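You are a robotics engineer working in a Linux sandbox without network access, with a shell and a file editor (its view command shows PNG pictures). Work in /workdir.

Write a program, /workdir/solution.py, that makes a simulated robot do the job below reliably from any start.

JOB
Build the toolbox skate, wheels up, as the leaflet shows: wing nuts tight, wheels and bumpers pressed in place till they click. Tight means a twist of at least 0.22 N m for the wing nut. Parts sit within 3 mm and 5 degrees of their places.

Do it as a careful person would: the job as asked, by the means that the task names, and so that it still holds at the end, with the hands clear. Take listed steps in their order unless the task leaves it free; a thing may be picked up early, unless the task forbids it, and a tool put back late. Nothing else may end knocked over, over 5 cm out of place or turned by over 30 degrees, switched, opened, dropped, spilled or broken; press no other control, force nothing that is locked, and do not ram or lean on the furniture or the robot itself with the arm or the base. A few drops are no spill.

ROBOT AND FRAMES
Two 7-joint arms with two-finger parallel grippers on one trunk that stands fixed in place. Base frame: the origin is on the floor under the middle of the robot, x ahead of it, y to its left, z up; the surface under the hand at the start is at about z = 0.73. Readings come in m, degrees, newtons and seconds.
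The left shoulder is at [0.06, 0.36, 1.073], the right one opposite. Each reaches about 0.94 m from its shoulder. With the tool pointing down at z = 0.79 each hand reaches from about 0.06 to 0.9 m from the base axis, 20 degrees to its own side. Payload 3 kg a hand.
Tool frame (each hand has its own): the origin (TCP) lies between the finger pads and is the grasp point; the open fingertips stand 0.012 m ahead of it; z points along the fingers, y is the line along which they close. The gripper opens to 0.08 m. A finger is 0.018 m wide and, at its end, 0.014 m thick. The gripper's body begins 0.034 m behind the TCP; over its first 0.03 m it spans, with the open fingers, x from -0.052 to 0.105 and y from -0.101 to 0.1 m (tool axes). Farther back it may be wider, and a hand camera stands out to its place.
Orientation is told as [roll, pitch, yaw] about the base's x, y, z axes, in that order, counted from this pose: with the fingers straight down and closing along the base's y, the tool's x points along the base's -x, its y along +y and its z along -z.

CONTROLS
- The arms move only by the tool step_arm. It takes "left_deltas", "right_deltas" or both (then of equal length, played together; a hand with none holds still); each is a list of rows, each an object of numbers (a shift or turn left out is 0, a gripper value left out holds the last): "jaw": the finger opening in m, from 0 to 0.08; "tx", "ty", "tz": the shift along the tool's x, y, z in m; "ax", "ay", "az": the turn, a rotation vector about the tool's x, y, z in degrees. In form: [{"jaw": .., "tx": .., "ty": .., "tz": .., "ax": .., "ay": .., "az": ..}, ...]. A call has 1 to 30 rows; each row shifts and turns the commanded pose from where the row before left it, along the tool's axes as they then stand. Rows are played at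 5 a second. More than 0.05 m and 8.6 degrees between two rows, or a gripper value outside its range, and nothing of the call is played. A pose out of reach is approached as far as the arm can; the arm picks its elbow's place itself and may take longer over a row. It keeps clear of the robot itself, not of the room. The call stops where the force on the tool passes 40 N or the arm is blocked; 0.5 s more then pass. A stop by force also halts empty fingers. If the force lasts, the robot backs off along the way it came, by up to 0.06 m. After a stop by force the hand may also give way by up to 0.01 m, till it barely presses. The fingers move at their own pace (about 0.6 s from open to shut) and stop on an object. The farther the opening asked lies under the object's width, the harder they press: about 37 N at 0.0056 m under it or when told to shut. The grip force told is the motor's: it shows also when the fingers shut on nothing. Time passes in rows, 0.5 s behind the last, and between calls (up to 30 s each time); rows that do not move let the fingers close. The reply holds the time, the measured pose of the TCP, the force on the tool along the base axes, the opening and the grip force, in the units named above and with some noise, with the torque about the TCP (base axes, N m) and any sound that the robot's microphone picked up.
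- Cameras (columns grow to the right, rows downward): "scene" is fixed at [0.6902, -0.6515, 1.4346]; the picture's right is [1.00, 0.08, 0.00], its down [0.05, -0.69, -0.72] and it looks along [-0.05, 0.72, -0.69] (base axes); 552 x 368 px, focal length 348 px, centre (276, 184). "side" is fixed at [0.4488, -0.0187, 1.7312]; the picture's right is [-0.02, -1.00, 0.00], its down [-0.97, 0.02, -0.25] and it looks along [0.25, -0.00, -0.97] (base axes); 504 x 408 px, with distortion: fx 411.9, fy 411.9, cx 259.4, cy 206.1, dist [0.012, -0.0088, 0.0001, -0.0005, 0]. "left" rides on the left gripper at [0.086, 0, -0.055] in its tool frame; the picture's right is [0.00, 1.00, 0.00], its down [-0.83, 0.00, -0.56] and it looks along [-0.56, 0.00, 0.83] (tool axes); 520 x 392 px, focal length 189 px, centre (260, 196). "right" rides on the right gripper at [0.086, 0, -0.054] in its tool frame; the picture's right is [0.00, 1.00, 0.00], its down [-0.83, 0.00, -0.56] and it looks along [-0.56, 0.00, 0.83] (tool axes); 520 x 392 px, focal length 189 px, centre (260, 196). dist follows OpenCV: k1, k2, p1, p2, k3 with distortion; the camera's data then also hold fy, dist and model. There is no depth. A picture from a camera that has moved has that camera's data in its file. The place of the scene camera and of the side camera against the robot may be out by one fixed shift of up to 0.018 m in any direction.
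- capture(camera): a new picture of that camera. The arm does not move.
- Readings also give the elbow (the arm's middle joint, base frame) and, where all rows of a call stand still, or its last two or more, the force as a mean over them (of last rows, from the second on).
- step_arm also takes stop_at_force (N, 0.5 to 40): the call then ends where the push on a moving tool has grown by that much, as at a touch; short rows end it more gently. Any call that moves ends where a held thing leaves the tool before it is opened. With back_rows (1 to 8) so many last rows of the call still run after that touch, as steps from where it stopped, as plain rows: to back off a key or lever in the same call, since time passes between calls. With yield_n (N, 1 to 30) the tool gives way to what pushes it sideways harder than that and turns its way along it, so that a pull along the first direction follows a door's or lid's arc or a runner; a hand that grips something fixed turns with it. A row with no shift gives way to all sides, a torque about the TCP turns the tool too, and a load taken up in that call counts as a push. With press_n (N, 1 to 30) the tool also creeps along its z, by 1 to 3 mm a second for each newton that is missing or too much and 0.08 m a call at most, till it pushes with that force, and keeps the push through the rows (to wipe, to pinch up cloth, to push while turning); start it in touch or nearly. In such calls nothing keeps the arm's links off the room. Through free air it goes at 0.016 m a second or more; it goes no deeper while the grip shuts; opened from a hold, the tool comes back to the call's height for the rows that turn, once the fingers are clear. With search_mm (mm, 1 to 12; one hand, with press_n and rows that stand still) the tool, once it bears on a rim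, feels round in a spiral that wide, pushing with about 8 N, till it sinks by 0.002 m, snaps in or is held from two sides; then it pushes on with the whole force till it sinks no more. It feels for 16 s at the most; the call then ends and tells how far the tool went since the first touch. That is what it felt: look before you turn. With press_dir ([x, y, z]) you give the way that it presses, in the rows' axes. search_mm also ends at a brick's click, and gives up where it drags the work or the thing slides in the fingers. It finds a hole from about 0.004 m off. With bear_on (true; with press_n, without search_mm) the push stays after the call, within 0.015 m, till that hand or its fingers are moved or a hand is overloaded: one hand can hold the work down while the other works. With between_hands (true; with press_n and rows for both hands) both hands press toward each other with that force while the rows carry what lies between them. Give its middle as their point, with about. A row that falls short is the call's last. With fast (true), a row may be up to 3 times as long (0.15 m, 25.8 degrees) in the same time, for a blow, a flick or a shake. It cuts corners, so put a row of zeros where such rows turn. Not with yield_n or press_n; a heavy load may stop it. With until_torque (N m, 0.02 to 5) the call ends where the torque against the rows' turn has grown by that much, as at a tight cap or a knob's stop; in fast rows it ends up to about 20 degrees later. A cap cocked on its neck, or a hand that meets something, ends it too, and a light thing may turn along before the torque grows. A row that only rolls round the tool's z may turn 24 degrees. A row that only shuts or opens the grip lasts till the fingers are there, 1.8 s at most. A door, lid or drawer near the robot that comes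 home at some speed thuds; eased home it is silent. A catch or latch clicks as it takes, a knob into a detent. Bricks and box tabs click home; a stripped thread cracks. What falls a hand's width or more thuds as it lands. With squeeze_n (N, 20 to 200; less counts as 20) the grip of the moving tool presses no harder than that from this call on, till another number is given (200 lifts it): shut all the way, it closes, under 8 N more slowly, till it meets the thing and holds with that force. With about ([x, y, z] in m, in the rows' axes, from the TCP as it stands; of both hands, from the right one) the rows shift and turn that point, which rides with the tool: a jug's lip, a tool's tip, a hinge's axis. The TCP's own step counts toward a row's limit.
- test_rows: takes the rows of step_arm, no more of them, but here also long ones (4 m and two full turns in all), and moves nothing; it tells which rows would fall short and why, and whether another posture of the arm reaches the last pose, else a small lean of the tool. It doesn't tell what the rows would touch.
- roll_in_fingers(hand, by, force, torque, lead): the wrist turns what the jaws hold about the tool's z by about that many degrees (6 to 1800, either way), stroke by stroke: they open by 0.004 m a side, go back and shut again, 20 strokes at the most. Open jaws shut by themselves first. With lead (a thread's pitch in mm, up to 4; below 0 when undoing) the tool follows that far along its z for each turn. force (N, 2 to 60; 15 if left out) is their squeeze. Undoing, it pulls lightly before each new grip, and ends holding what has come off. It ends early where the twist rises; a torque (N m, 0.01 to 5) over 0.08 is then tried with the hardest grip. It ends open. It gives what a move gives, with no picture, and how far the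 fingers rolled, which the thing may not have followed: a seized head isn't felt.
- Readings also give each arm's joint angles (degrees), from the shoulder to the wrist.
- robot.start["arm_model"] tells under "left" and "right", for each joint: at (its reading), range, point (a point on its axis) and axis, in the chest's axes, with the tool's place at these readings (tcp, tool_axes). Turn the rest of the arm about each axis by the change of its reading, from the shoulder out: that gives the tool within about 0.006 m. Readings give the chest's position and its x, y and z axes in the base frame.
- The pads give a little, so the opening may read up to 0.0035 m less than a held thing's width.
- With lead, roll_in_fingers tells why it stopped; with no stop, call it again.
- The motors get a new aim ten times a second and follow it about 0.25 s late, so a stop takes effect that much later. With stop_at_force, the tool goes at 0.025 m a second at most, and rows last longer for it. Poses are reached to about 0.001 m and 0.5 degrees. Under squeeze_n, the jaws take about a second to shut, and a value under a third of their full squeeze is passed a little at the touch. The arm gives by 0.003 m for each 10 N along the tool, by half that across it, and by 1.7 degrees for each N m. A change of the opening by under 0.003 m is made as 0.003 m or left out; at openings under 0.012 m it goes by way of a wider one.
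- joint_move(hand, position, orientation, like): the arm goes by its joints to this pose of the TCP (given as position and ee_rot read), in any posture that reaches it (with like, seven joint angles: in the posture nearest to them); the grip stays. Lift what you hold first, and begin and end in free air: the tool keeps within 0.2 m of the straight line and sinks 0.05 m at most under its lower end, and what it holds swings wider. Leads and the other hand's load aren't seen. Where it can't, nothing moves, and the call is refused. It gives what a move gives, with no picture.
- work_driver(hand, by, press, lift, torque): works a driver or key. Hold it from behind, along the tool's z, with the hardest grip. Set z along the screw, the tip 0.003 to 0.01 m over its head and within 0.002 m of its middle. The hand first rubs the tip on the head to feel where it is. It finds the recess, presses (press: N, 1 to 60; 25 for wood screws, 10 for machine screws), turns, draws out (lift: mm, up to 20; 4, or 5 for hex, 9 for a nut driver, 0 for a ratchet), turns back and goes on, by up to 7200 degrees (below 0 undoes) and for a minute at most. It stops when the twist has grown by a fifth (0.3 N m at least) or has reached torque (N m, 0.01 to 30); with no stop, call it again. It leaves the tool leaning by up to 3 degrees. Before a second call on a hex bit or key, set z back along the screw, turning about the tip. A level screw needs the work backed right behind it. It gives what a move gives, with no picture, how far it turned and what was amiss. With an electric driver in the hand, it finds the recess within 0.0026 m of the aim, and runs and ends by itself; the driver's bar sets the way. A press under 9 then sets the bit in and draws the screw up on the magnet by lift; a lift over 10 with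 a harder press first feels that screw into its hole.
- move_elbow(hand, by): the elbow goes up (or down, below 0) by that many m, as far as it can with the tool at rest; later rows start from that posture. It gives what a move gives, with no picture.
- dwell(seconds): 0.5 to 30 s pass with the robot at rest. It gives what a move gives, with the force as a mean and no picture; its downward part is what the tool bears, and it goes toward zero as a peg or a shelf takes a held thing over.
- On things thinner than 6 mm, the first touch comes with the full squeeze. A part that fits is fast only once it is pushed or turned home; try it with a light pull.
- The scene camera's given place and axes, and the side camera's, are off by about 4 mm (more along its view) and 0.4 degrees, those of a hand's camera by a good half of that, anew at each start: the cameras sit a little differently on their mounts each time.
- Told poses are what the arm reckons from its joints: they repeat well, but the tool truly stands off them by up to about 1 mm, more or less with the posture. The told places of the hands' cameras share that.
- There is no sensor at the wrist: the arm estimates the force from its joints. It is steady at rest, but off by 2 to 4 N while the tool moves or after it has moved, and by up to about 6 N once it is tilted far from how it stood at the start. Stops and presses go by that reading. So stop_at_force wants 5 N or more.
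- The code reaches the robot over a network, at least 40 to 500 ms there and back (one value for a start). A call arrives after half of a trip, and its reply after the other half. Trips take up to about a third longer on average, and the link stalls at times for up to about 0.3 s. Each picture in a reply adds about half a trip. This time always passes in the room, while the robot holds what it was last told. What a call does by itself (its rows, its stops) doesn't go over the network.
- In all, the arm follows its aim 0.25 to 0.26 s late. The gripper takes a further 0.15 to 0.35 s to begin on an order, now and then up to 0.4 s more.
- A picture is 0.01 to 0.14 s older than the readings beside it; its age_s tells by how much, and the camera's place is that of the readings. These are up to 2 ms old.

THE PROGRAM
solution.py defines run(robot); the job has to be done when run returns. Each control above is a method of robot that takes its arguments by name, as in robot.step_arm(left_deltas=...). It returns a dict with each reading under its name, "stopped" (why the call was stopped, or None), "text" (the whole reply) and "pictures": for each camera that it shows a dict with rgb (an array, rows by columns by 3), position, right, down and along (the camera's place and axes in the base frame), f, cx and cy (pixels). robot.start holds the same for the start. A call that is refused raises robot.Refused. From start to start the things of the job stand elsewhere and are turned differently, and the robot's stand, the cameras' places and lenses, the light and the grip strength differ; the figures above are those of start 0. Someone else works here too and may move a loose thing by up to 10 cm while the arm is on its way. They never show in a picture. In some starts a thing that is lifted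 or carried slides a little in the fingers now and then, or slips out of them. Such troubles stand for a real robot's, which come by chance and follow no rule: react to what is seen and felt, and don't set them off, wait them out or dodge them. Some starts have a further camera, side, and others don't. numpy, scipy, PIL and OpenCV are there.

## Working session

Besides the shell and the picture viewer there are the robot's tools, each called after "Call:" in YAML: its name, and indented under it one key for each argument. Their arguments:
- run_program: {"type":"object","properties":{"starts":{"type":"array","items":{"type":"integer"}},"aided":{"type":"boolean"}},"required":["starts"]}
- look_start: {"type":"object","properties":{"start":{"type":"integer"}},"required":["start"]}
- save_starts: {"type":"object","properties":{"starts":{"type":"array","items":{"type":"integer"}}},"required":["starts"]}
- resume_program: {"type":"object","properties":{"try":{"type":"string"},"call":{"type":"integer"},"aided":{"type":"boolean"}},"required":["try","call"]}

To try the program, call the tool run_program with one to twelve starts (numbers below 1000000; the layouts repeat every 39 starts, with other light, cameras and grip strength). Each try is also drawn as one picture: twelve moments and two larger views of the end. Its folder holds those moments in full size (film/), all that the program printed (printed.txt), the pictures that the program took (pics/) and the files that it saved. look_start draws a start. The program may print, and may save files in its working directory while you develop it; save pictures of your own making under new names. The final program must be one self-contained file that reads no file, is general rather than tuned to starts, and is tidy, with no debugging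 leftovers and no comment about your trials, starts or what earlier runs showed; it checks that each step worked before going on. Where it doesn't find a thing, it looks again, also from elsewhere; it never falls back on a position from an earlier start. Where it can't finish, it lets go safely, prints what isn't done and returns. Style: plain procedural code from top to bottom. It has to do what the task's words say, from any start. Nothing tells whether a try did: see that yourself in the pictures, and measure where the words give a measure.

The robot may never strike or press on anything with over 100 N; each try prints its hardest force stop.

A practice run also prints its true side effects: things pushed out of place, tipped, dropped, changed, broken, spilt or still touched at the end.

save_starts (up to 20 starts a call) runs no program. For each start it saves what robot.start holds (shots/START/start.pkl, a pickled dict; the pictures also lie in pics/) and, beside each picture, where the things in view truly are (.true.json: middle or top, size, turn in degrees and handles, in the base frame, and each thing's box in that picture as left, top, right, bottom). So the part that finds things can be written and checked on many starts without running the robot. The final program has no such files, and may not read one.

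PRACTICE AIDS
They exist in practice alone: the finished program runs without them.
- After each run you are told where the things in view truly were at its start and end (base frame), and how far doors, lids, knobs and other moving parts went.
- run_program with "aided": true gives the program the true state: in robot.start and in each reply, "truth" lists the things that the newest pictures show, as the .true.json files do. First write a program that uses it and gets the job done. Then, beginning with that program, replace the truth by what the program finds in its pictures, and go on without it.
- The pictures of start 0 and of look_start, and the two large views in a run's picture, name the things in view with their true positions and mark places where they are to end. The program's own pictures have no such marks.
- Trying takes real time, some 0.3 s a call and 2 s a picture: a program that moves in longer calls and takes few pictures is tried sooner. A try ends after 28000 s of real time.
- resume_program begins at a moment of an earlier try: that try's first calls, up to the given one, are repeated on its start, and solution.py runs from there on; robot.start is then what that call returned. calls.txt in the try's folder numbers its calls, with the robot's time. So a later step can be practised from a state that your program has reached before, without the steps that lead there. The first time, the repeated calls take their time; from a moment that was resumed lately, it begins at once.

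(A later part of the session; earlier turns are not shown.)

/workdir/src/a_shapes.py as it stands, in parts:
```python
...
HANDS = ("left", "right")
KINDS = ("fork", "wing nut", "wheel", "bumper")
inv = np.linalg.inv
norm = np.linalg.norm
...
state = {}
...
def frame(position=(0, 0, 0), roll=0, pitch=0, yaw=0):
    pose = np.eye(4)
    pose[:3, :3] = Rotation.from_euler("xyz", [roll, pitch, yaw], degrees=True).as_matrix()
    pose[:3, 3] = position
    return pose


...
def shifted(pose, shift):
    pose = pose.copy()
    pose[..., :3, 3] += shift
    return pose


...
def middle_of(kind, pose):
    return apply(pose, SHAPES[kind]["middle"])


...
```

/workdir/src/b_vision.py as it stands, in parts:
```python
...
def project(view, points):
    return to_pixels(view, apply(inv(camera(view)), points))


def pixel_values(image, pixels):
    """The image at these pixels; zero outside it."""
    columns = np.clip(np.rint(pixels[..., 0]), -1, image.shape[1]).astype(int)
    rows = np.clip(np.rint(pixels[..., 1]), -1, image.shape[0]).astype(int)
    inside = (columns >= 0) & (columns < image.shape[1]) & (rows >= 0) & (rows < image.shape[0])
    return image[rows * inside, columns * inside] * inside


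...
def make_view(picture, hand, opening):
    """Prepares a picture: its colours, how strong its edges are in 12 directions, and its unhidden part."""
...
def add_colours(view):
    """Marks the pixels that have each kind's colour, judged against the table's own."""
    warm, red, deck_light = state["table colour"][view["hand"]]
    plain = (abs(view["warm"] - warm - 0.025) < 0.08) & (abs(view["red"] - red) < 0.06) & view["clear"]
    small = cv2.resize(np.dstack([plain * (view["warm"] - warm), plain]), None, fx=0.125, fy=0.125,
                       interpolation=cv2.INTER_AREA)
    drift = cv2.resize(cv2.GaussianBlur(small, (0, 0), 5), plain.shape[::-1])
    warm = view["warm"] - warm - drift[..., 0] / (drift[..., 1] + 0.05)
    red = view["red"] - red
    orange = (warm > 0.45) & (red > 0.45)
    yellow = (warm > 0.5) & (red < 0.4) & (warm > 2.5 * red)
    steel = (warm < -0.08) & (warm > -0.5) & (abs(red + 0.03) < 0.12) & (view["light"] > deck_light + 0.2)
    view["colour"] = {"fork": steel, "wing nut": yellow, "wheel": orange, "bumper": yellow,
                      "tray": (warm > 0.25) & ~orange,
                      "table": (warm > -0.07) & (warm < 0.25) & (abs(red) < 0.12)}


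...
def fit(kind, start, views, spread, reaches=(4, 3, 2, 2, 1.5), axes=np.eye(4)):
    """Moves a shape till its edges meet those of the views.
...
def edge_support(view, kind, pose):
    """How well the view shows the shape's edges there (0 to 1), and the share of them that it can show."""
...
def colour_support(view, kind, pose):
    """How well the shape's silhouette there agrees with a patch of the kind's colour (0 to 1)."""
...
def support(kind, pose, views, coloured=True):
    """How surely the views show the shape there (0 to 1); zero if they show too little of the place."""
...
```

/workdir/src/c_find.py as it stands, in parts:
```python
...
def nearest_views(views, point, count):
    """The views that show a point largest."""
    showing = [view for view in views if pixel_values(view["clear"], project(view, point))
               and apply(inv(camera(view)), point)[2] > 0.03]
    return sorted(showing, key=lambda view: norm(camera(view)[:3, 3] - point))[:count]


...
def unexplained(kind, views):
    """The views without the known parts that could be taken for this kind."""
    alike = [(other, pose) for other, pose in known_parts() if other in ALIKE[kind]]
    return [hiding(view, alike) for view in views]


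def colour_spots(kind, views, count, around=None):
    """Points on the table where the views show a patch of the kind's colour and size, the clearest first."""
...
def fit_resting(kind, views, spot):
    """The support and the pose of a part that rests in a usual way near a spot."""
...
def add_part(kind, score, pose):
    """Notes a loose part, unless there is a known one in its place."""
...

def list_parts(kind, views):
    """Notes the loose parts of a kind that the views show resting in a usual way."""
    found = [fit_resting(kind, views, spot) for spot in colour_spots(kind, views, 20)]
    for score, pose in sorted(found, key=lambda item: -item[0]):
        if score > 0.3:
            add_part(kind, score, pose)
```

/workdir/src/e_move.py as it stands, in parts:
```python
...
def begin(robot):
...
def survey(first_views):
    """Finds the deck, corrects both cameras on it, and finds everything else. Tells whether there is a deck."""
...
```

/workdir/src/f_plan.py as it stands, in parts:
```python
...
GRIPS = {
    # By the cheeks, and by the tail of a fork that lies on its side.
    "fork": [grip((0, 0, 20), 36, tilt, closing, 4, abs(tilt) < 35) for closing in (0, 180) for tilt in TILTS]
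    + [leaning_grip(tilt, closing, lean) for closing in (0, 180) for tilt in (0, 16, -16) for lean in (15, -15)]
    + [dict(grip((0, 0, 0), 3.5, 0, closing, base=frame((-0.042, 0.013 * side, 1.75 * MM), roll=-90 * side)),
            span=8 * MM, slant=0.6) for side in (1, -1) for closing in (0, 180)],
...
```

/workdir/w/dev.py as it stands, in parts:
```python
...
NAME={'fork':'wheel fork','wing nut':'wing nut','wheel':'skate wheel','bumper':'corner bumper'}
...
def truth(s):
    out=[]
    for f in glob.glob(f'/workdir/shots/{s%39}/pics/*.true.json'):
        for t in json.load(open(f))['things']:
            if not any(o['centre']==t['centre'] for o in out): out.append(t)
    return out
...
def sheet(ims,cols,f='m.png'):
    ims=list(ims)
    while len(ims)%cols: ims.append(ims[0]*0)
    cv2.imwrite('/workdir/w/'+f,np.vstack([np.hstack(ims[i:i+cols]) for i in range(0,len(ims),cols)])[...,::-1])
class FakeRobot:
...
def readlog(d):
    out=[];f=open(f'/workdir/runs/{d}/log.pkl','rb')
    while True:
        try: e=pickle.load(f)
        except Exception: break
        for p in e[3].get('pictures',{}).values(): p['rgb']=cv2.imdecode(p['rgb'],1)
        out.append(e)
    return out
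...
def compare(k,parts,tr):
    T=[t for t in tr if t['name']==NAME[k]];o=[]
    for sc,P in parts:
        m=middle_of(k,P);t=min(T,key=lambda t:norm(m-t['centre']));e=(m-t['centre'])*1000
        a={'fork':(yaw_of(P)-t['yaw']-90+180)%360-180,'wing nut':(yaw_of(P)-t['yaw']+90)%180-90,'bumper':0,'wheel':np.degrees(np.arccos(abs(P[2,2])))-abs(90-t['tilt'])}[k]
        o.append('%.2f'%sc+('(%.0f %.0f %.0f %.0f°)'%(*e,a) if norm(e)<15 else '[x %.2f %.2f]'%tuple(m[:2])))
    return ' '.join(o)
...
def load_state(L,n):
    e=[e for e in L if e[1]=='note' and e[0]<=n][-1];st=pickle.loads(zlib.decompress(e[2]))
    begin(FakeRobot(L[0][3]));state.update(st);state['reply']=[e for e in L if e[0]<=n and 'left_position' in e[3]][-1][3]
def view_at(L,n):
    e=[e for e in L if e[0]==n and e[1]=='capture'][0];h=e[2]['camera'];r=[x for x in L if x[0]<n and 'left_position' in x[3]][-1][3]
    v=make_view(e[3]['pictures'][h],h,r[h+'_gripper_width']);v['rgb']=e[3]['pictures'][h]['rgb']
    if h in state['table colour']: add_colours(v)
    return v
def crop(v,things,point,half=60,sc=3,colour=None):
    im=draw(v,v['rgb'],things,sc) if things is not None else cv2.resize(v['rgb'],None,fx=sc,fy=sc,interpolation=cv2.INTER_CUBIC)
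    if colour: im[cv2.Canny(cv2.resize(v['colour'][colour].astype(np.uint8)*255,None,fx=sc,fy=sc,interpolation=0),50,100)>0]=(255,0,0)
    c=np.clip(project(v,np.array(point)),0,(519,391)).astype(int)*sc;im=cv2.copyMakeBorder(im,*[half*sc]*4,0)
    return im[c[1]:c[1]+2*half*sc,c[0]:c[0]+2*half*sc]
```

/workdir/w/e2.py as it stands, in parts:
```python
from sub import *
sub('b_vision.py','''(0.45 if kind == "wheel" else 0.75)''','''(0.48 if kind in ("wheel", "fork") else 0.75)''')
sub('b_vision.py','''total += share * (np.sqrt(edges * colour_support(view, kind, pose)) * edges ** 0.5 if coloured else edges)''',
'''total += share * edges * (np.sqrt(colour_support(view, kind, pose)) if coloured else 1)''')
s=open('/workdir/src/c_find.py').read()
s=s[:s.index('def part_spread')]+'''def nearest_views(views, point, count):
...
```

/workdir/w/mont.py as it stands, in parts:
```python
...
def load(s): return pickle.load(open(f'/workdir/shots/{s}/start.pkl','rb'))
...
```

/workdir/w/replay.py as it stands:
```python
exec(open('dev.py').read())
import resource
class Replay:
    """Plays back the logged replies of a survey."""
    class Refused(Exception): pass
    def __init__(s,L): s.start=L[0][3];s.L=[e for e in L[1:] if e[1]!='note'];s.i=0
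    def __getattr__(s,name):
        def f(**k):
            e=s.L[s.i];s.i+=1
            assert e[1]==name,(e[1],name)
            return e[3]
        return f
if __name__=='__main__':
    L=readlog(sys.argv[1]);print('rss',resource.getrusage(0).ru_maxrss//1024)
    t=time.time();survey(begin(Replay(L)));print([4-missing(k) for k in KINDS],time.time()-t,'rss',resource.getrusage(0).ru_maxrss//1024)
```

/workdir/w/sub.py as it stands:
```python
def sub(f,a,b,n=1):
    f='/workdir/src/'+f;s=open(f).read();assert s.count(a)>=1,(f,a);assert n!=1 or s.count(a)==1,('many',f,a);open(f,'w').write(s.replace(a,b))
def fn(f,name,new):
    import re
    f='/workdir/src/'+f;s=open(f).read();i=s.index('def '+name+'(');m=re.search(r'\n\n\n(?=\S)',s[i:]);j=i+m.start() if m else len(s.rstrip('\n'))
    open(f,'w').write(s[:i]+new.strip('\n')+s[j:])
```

```bash
cd /workdir/w && cat > t13.py <<'E'
exec(open('replay.py').read().split("if __name__")[0])
for d in sys.argv[1:]:
    s=int(d.split('start')[1]);L=readlog(d);views=[]
    _l=list_parts
    def list_parts(k,v): views[:]=v;_l(k,v)
    survey(begin(Replay(L)));tr=truth(s);list_parts=_l
    pickle.dump({k:v for k,v in state.items() if k not in('robot',)},open(f'st{s%39}.pkl','wb'))
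    print(s,'leaflet',(inv(state['deck'])@state['leaflet'])[:3,3].round(3))
    for k in KINDS: print('  ',k,compare(k,[(p['score'],p['pose']) for p in state['loose'] if p['kind']==k],tr))
    for k in KINDS:
      for t in tr:
        if t['name']==NAME[k] and min(norm(middle_of(k,p['pose'])-t['centre']) for p in state['loose'] if p['kind']==k)>.015:
            sp=np.array(colour_spots(k,views,20));i=norm(sp-t['centre'],axis=1).argmin();sc,P=fit_resting(k,views,sp[i])
            print('   MISS',k,t['centre'],'spot',i,len(sp),(sp[i]-t['centre']).round(3),round(sc,2),compare(k,[(sc,P)],tr),[(round(edge_support(v,k,P)[0],2),round(colour_support(v,k,P),2)) for v in nearest_views(views,sp[i],3)])
E
(python3 t13.py 012_start63 013_start62 013_start74 011_start2 012_start56 012_start53 > o0 2>&1 &  python3 t13.py 013_start42 013_start66 012_start77 012_start55 012_start57 012_start58 011_start5 > o1 2>&1; wait); cat o0 o1
```

```text
63 leaflet [ 0.241  0.021 -0.003]
   fork 0.76(-1 1 1 -0°) 0.74(-1 1 1 -0°) 0.71(-2 0 1 0°) 0.69(-0 0 1 -1°)
   wing nut 0.58(-0 -0 0 -0°) 0.56(-2 -0 0 0°) 0.55(-1 -1 0 -0°)
   wheel 0.82(-2 -0 1 2°) 0.78(-1 0 2 -1°) 0.74(-1 0 2 -2°) 0.62(2 -2 -3 -3°)
   bumper 0.88(-2 -1 0 0°) 0.85(-1 -2 -0 0°) 0.85(-1 -1 0 0°) 0.82(-1 -1 -0 0°)
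   MISS wing nut [0.919, -0.29, 0.739] spot 3 20 [-0.141 -0.008  0.   ] 0.2 0.20[x 0.78 -0.30] [(np.float64(0.21), np.float64(0.6)), (np.float64(0.24), np.float64(0.47)), (np.float64(0.3), np.float64(0.95))]
62 leaflet [ 0.236 -0.015 -0.002]
   fork 0.75(0 0 1 1°) 0.72(-0 1 1 -0°) 0.71(0 1 1 0°) 0.67(1 2 1 -1°)
   wing nut 0.71(-1 -1 1 -0°) 0.52(-1 -1 0 -1°) 0.47(-0 -1 0 0°)
   wheel 0.94(0 -1 0 0°) 0.91(1 0 1 1°) 0.89(-0 0 1 -0°) 0.89(-1 0 0 0°)
   bumper 0.99(-0 -1 -0 0°) 0.99(-1 -0 0 0°) 0.98(-0 -0 -0 0°) 0.98(-0 -0 -0 0°)
   MISS wing nut [0.501, -0.171, 0.739] spot 16 20 [0.029 0.103 0.   ] 0.18 0.18[x 0.53 -0.06] [(np.float64(0.22), np.float64(0.43)), (np.float64(0.26), np.float64(0.46)), (np.float64(0.29), np.float64(0.64))]
74 leaflet [ 0.215  0.005 -0.002]
   fork 0.76(-0 -0 1 0°) 0.76(0 -1 0 0°) 0.75(1 0 1 -0°) 0.67(1 -0 1 -0°)
   wing nut 0.64(1 -0 0 -0°) 0.56(-1 -0 0 -1°) 0.53(0 -1 0 0°)
   wheel 0.92(1 -0 0 1°) 0.90(3 -0 -0 1°) 0.85(0 -0 1 0°) 0.76(-0 -0 1 1°)
   bumper 0.98(0 -1 -0 0°) 0.98(0 -0 0 0°) 0.97(-0 -0 0 0°) 0.93(0 -1 0 0°)
   MISS wing nut [0.911, -0.207, 0.739] spot 7 20 [-0.163 -0.101  0.   ] 0.31 0.31[x 0.74 -0.30] [(np.float64(0.22), np.float64(0.45)), (np.float64(0.36), np.float64(0.96)), (np.float64(0.44), np.float64(0.92))]
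2 leaflet [ 0.219  0.016 -0.001]
   fork 0.75(1 -0 0 0°) 0.72(0 -0 0 0°) 0.69(0 -1 0 0°) 0.56(1 -0 1 1°)
   wing nut 0.70(-1 -1 1 1°) 0.68(0 -2 1 1°) 0.53(1 -1 0 -1°)
   wheel 0.91(0 -1 0 0°) 0.88(0 0 -1 1°) 0.88(0 -0 1 -0°) 0.81(-0 0 1 0°)
   bumper 0.99(-0 -0 0 0°) 0.97(1 -1 0 0°) 0.94(-0 -1 0 0°) 0.91(-0 -1 0 0°)
   MISS wing nut [0.611, -0.297, 0.739] spot 16 20 [0.054 0.042 0.   ] 0.68 0.68(0 -2 1 1°) [(np.float64(0.74), np.float64(0.83)), (np.float64(0.78), np.float64(1.0)), (np.float64(0.69), np.float64(0.74))]
56 leaflet [ 0.237 -0.022 -0.001]
   fork 0.72(-0 1 1 -0°) 0.70(-0 0 0 0°) 0.70(-1 -1 1 0°) 0.60(-2 1 1 -0°)
   wing nut 0.69(0 -0 0 -1°) 0.63(1 -1 0 1°) 0.62(-1 -0 0 -0°) 0.61(0 -2 1 1°)
   wheel 0.93(2 0 1 -0°) 0.92(2 -1 1 1°) 0.85(-2 -0 1 1°) 0.80(-0 0 1 0°)
   bumper 0.97(-0 -1 0 0°) 0.96(-1 -0 0 0°) 0.96(1 -1 0 0°) 0.94(-0 -0 0 0°)
53 leaflet [ 0.215  0.004 -0.   ]
   fork 0.84(1 1 1 0°) 0.79(0 2 1 0°) 0.77(1 1 1 0°) 0.71(2 1 1 -0°)
   wing nut 0.67(-1 -1 0 0°) 0.64(-1 -1 1 0°) 0.61(1 -0 0 -0°) 0.58(0 -1 0 -1°)
   wheel 0.92(1 1 1 0°) 0.86(-1 -0 1 1°) 0.70(2 -1 0 1°) 0.55(6 -4 -6 -1°)
   bumper 0.96(-1 0 -0 0°) 0.95(0 -1 -0 0°) 0.95(-0 -1 0 0°) 0.94(-1 -1 0 0°)
42 leaflet [ 0.237 -0.027 -0.001]
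   fork 0.78(0 0 1 -0°) 0.77(-0 0 1 0°) 0.69(1 0 1 -0°) 0.69(0 -1 1 1°)
   wing nut 0.69(2 1 0 1°) 0.67(-0 1 1 0°) 0.58(1 -1 0 0°) 0.57(1 1 0 -1°)
   wheel 0.94(1 -0 0 2°) 0.93(0 -1 0 0°) 0.91(-1 0 2 0°) 0.88(0 1 1 1°)
   bumper 0.96(0 1 -0 0°) 0.96(0 0 0 0°) 0.94(-0 0 0 0°) 0.92(0 -0 0 0°)
66 leaflet [ 0.229  0.004 -0.   ]
   fork 0.82(-1 -0 1 0°) 0.81(-0 -1 1 -0°) 0.75(-1 -1 1 -0°) 0.73(-1 0 1 -0°)
   wing nut 0.68(1 0 0 -0°) 0.68(-0 0 1 0°) 0.67(0 -0 1 0°) 0.60(1 -0 1 0°)
   wheel 0.93(-0 -2 1 3°) 0.89(-2 -2 2 1°) 0.87(1 -0 0 1°) 0.84(1 -0 1 0°)
   bumper 0.96(1 0 0 0°) 0.94(1 -0 0 0°) 0.92(2 -1 0 0°) 0.64(2 -0 0 0°)
77 leaflet [ 0.237  0.001 -0.   ]
   fork 0.75(1 0 1 -0°) 0.71(0 -0 1 -0°) 0.62(1 2 1 0°) 0.58(1 1 1 -1°)
   wing nut 0.69(0 -1 0 0°) 0.67(0 0 1 0°) 0.66(0 0 0 0°) 0.63(1 -0 0 -0°)
   wheel 0.94(1 0 0 1°) 0.90(2 0 0 1°) 0.84(-0 0 2 -0°) 0.81(-0 1 2 3°)
   bumper 0.98(1 0 -0 0°) 0.96(1 -1 0 0°) 0.95(1 0 -0 0°) 0.95(1 0 0 0°)
55 leaflet [ 0.221  0.017 -0.002]
   fork 0.81(2 2 0 1°) 0.79(1 1 1 -0°) 0.79(1 0 1 -0°) 0.70(1 2 1 0°)
   wing nut 0.67(1 1 0 -0°) 0.65(1 0 1 0°) 0.57(3 -1 0 -0°) 0.56(1 -0 0 1°)
   wheel 0.91(1 2 0 1°) 0.88(0 1 1 0°) 0.87(0 1 1 0°) 0.81(2 2 1 1°)
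   bumper 0.98(0 1 0 0°) 0.97(0 1 0 0°) 0.96(2 1 0 0°) 0.89(0 1 0 0°)
57 leaflet [ 0.239  0.006 -0.   ]
   fork 0.79(1 0 1 0°) 0.75(1 -0 1 -0°) 0.71(1 1 1 -0°) 0.68(2 0 1 0°)
   wing nut 0.66(1 -1 0 -0°) 0.54(0 -1 0 -1°) 0.48(2 -2 1 2°) 0.38(1 -1 0 -1°)
   wheel 0.90(2 -0 1 1°) 0.90(1 -0 2 1°) 0.88(1 -0 1 1°) 0.80(1 -1 2 1°)
   bumper 0.98(-0 0 -0 0°) 0.96(1 -2 -0 0°) 0.94(1 -1 -0 0°) 0.91(1 -1 0 0°)
58 leaflet [ 0.236  0.001 -0.001]
   fork 0.76(0 -1 1 0°) 0.71(0 -1 1 1°) 0.70(2 -1 1 0°) 0.66(1 -1 1 1°)
   wing nut 0.72(-1 -1 1 1°) 0.69(-0 -0 1 -0°) 0.68(1 0 0 -0°) 0.32[x 0.54 -0.47]
   wheel 0.95(-0 1 1 0°) 0.83(1 -0 2 1°) 0.83(1 -1 0 0°) 0.81(1 -1 1 1°)
   bumper 0.99(-0 -1 0 0°) 0.98(1 -1 0 0°) 0.81(1 1 0 0°) 0.80(2 -1 0 0°)
   MISS wing nut [0.504, -0.236, 0.739] spot 8 20 [-0.064 -0.014  0.   ] 0.2 0.20[x 0.43 -0.26] [(np.float64(0.31), np.float64(0.37)), (np.float64(0.25), np.float64(0.45)), (np.float64(0.3), np.float64(0.68))]
5 leaflet [ 0.223  0.009 -0.   ]
   fork 0.82(-0 0 1 1°) 0.73(-2 0 1 -1°) 0.71(-0 1 1 0°) 0.68(-2 -1 1 1°)
   wing nut 0.74(1 -0 0 0°) 0.64(1 1 0 -0°) 0.58(1 -1 0 0°) 0.57(1 -0 0 -1°)
   wheel 0.93(1 1 1 1°) 0.88(-0 1 1 1°) 0.60(3 -4 -3 -2°) 0.49(3 -5 -4 -3°)
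   bumper 0.97(0 0 0 0°) 0.95(2 -0 -0 0°) 0.95(1 0 -0 0°) 0.94(1 0 -0 0°)
```

```bash
cd /workdir/w && cat >> dev.py <<'E'
def saved_views(d):
    s=int(d.split('start')[1])%39;L=readlog(d);begin(FakeRobot(L[0][3]));st=pickle.load(open(f'st{s}.pkl','rb'));state.update(st);vs=[]
    for h in HANDS:
        vs.append(make_view(L[0][3]['pictures'][h],h,.08));vs[-1]['rgb']=L[0][3]['pictures'][h]['rgb'];add_colours(vs[-1])
    return vs+[view_at(L,e[0]) for e in L if e[1]=='capture' and e[0]<=21][:8],truth(s)
E
cat > t14.py <<'E'
exec(open('dev.py').read())
ims=[]
for d,c in (('012_start63',[0.919,-0.29,0.739]),('013_start62',[0.501,-0.171,0.739]),('013_start74',[0.911,-0.207,0.739]),('011_start2',[0.611,-0.297,0.739]),('012_start58',[0.504,-0.236,0.739])):
    vs,tr=saved_views(d);c=np.array(c);nv=nearest_views(vs,c,6)
    row=[crop(v,None,c,20,6,'wing nut') for v in nv];ims+=row+[row[0]*0]*(6-len(row))
    print(d,[ (round(float(pixel_values(v['warm'],project(v,c))-state['table colour'][v['hand']][0]),2),round(float(pixel_values(v['red'],project(v,c))-state['table colour'][v['hand']][1]),2)) for v in nv])
sheet(ims,6)
E
python3 t14.py
```

```text
012_start63 [(0.98, 0.18), (0.78, 0.58), (0.53, 0.13), (-0.07, -0.01)]
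013_start62 [(0.17, 0.05), (0.24, 0.06), (1.26, 0.25), (0.73, 0.15)]
013_start74 [(1.3, 0.26), (0.83, 0.17), (-0.12, -0.02), (-0.17, -0.03)]
011_start2 [(-0.01, -0.0), (0.77, 0.17), (0.53, 0.14), (0.66, 0.15), (0.76, 0.15)]
012_start58 [(0.01, 0.01), (0.51, 0.13), (0.19, 0.05), (0.67, 0.15), (0.71, 0.15)]
```

View /workdir/w/m.png

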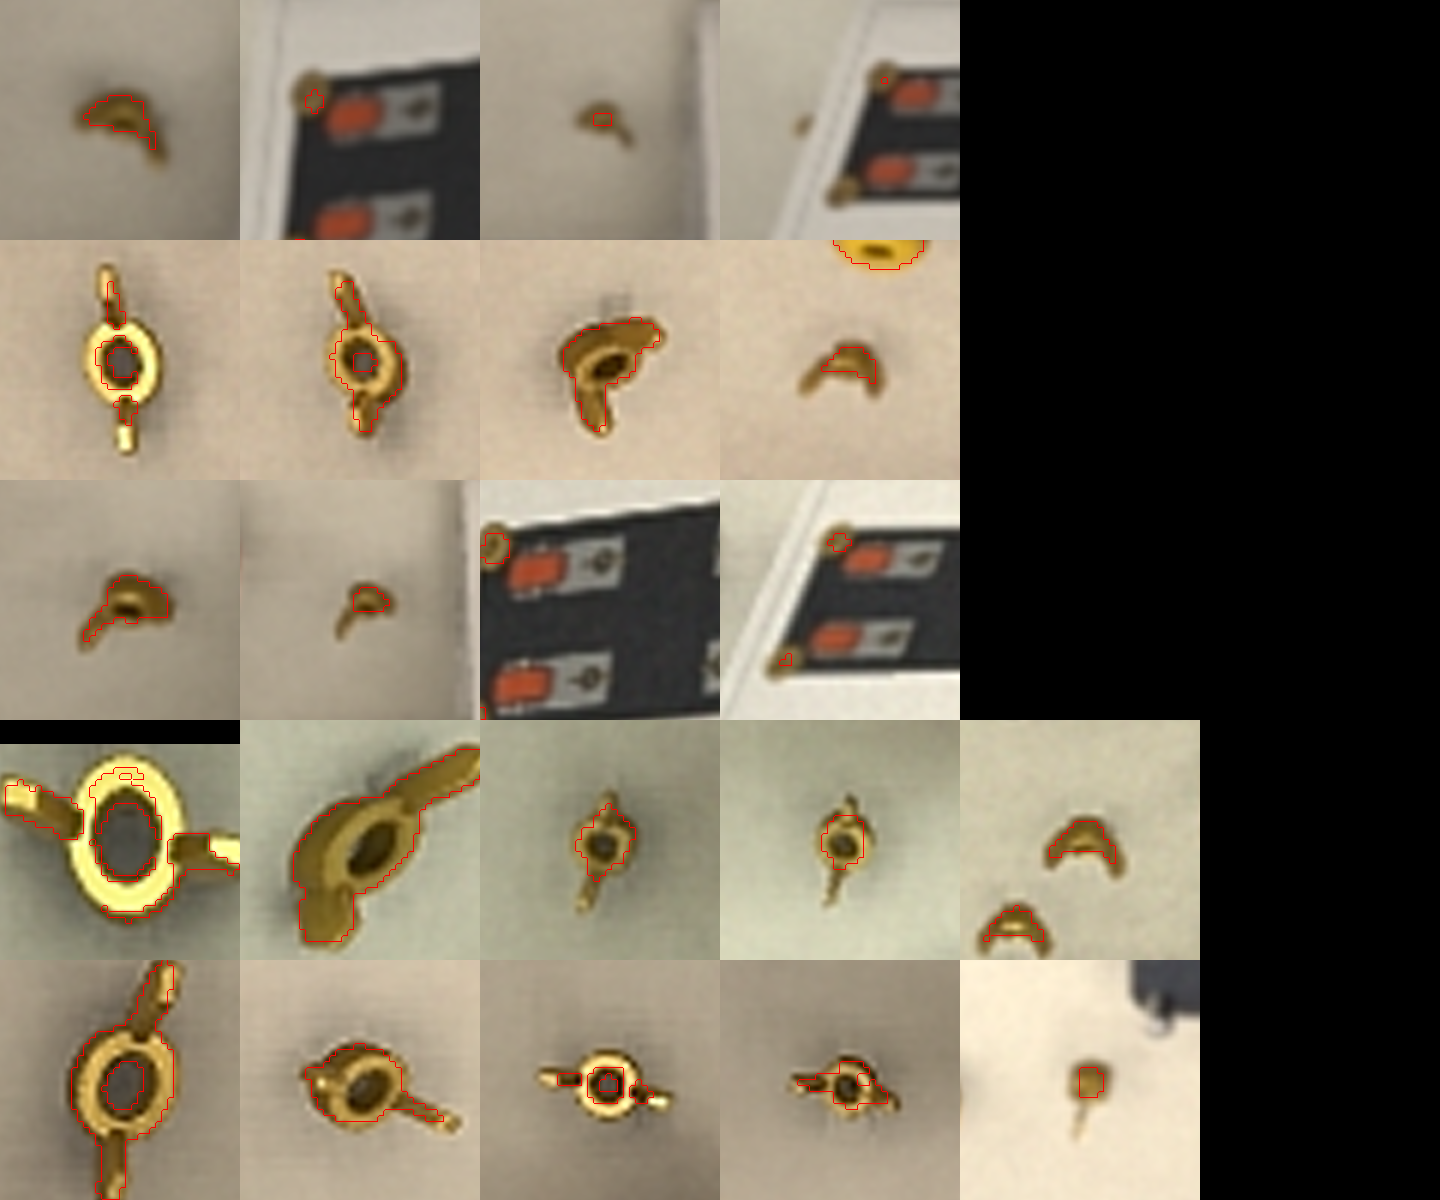

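```bash
cd /workdir/src && cat > ../w/e5.py <<'E'
from sub import sub,fn
sub('b_vision.py','''    yellow = (warm > 0.5) & (red < 0.4) & (warm > 2.5 * red)
''','''    yellow = (red < 0.4) & (warm > 2.5 * red)
''')
sub('b_vision.py','''{"fork": steel, "wing nut": yellow, "wheel": orange, "bumper": yellow,
''','''{"fork": steel, "wing nut": yellow & (warm > 0.28), "wheel": orange, "bumper": yellow & (warm > 0.5),
''')
fn('c_find.py','list_parts','''
def list_parts(kind, views):
    """Notes the loose parts of a kind that the views show resting in a usual way."""
    views = unexplained(kind, views)
    found = [fit_resting(kind, views, spot) for spot in colour_spots(kind, views, 30 if kind == "wing nut" else 16)]
    for score, pose in sorted(found, key=lambda item: -item[0]):
        if score > 0.35:
            add_part(kind, score, pose)
''')
E
PYTHONPATH=/workdir/w python3 ../w/e5.py; cd ../w; cat > t14.py <<'E'
exec(open('dev.py').read())
for d in sys.argv[1:]:
    vs,tr=saved_views(d);k='wing nut'
    state['loose']=[p for p in state['loose'] if p['kind']!=k];un=unexplained(k,vs)
    sp=np.array(colour_spots(k,un,40));T=[t['centre'] for t in tr if t['name']==k]
    idx=[norm(sp-t,axis=1).argmin() if norm(sp-t,axis=1).min()<.012 else -1 for t in T]
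    sc=[fit_resting(k,un,s)[0] for s in sp]
    print(d,len(sp),idx,[round(sc[i],2) for i in idx],'false',np.sort([s for i,s in enumerate(sc) if min(norm(sp[i]-t) for t in T)>.03])[-3:].round(2))
E
(python3 t14.py 012_start63 013_start62 013_start74 011_start2 012_start56 012_start53 > o0 2>&1 &  python3 t14.py 013_start42 013_start66 012_start77 012_start55 012_start57 012_start58 011_start5 > o1 2>&1; wait); cat o0 o1 | sed 's/np.int64//g; s/np.float64//g'
cat > t15.py <<'E'
exec(open('dev.py').read())
ims=[]
for d in ('012_start53','011_start5','012_start63'):
    vs,tr=saved_views(d);k='wheel'
    p=min([p for p in state['loose'] if p['kind']==k],key=lambda p:p['score']);c=p['pose'][:3,3]
    t=min([t for t in tr if t['name']==NAME[k]],key=lambda t:norm(c-t['centre']));nv=nearest_views(vs,c,3)
    Q=fit(k,shifted(p['pose'],t['centre']-c),nv,(6,6,3,8,8,8));print(p['score'],support(k,Q,nv),(Q[:3,3]-t['centre'])*1000)
    ims+=[crop(v,[(k,p['pose'])],c,45,3) for v in nv]+[crop(v,[(k,Q)],c,45,3) for v in nv]
sheet(ims,6)
E
python3 t15.py
```

```text
012_start63 40 [(1), (6), (11), (0)] [(0.64), (0.69), (0.32), (0.7)] false [0.28 0.28 0.28]
013_start62 40 [(0), (4), (2), (1)] [(0.59), (0.74), (0.75), (0.61)] false [0.28 0.28 0.3 ]
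013_start74 40 [(6), (0), (12), (1)] [(0.72), (0.62), (0.43), (0.65)] false [0.28 0.29 0.3 ]
011_start2 40 [(4), (0), (1), (2)] [(0.72), (0.76), (0.65), (0.73)] false [0.32 0.32 0.34]
012_start56 40 [(6), (1), (2), (0)] [(0.69), (0.73), (0.71), (0.7)] false [0.29 0.33 0.35]
012_start53 40 [(0), (2), (1), (6)] [(0.67), (0.69), (0.73), (0.74)] false [0.27 0.31 0.31]
013_start42 40 [(1), (2), (0), (5)] [(0.75), (0.74), (0.65), (0.68)] false [0.29 0.29 0.29]
013_start66 40 [(4), (0), (1), (2)] [(0.75), (0.71), (0.76), (0.77)] false [0.28 0.32 0.34]
012_start77 40 [(0), (1), (3), (2)] [(0.7), (0.77), (0.74), (0.75)] false [0.29 0.32 0.32]
012_start55 40 [(3), (0), (1), (2)] [(0.72), (0.63), (0.75), (0.6)] false [0.3  0.32 0.35]
012_start57 40 [(0), (2), (1), (4)] [(0.59), (0.49), (0.71), (0.72)] false [0.27 0.28 0.31]
012_start58 40 [(1), (0), (6), (5)] [(0.77), (0.77), (0.75), (0.76)] false [0.32 0.33 0.34]
011_start5 40 [(2), (8), (0), (1)] [(0.67), (0.73), (0.64), (0.78)] false [0.28 0.3  0.32]
0.5450416231455874 0.8214074219509481 [0.6835 0.4233 0.8972]
0.492106907791075 0.7956235922609128 [ 0.2717 -0.748   1.9409]
0.6187313053611014 0.7554433586927866 [-0.9999  0.4013  1.1811]
```

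View /workdir/w/m.png

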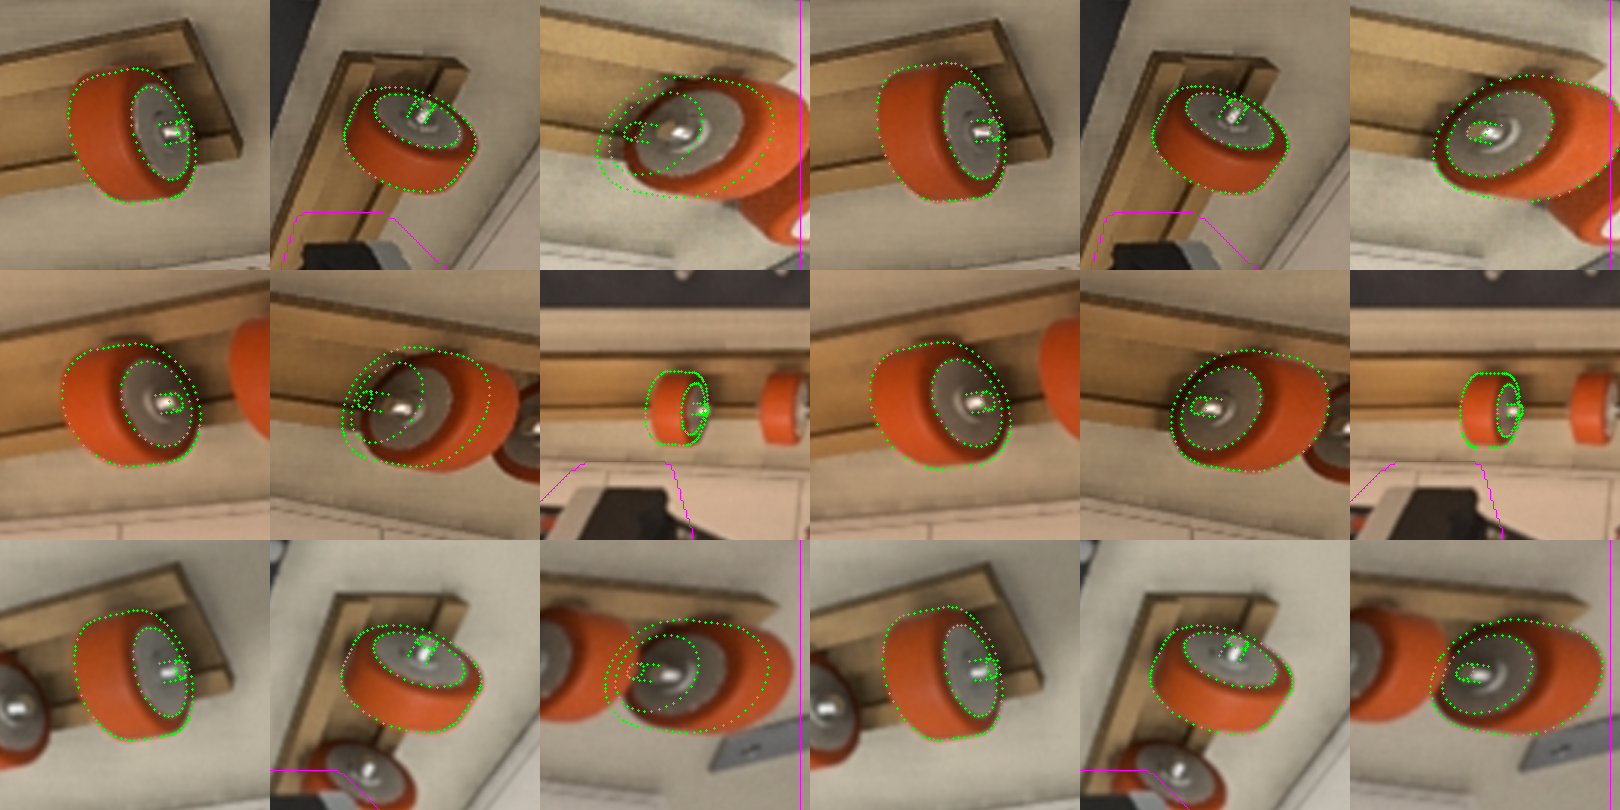

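```bash
cd /workdir/w && cat > t11.py <<'E'
exec(open('dev.py').read())
L=readlog('011_start5')
for n,g in ((385,1),(396,1),(409,1),(426,1),(444,2),(464,3)):
    load_state(L,n);v=view_at(L,n);k='bumper';at=v['tool']
    P=at@inv(GRIPS[k][g]['held']);res=[]
    for s in np.arange(.82,1.03,.02):
        for sz in (1,s):
            S=frame((0,0,.007))@np.diag([s,s,sz,1])@frame((0,0,-.007))
            Q=fit(k,P@S,[v],(.1,1,3,.1,.1,.1),(5,4,3,2,1.5),at);res.append((round(edge_support(v,k,Q)[0],3),round(s,2),sz==1,((inv(at)@Q-inv(at)@P@S)[:3,3]*1000).round(1)))
    res.sort(key=lambda r:-r[0]);print(n,v['opening'],res[:3])
E
python3 t11.py | sed 's/np.float64//g;s/array//g;s/np.True_/T/g;s/np.False_/F/g'
```

```text
385 0.0297 [((0.755), (0.96), F, ([ 0. ,  0.2, -0.1])), ((0.734), (0.98), F, ([-0. ,  0.2, -0.3])), ((0.732), (0.96), True, ([-0. ,  0.1,  0. ]))]
396 0.0297 [((0.728), (0.98), F, ([-0. ,  0.1, -2. ])), ((0.717), (0.96), F, ([-0. ,  0.1, -1.7])), ((0.717), (0.98), True, ([-0. ,  0.4, -2.1]))]
409 0.0325 [((0.746), (1.02), F, ([0. , 0.1, 1.3])), ((0.742), (1.02), True, ([0. , 0.1, 1.3])), ((0.676), (1.0), True, ([0. , 0.2, 1.7]))]
426 0.0319 [((0.602), (1.0), True, ([ 0. , -0.2, -1.3])), ((0.602), (1.0), T, ([ 0. , -0.2, -1.3])), ((0.596), (1.02), True, ([-0. ,  0.2, -1.4]))]
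444 0.033 [((0.821), (1.02), True, ([ 0. , -0.6, -2. ])), ((0.82), (1.02), F, ([-0. , -0.6, -1.9])), ((0.748), (1.0), True, ([ 0. , -0.6, -2. ]))]
464 0.0333 [((0.803), (1.0), True, ([ 0. ,  0.3, -1.1])), ((0.803), (1.0), T, ([ 0. ,  0.3, -1.1])), ((0.745), (1.02), True, ([-0. ,  0. , -1.1]))]
```

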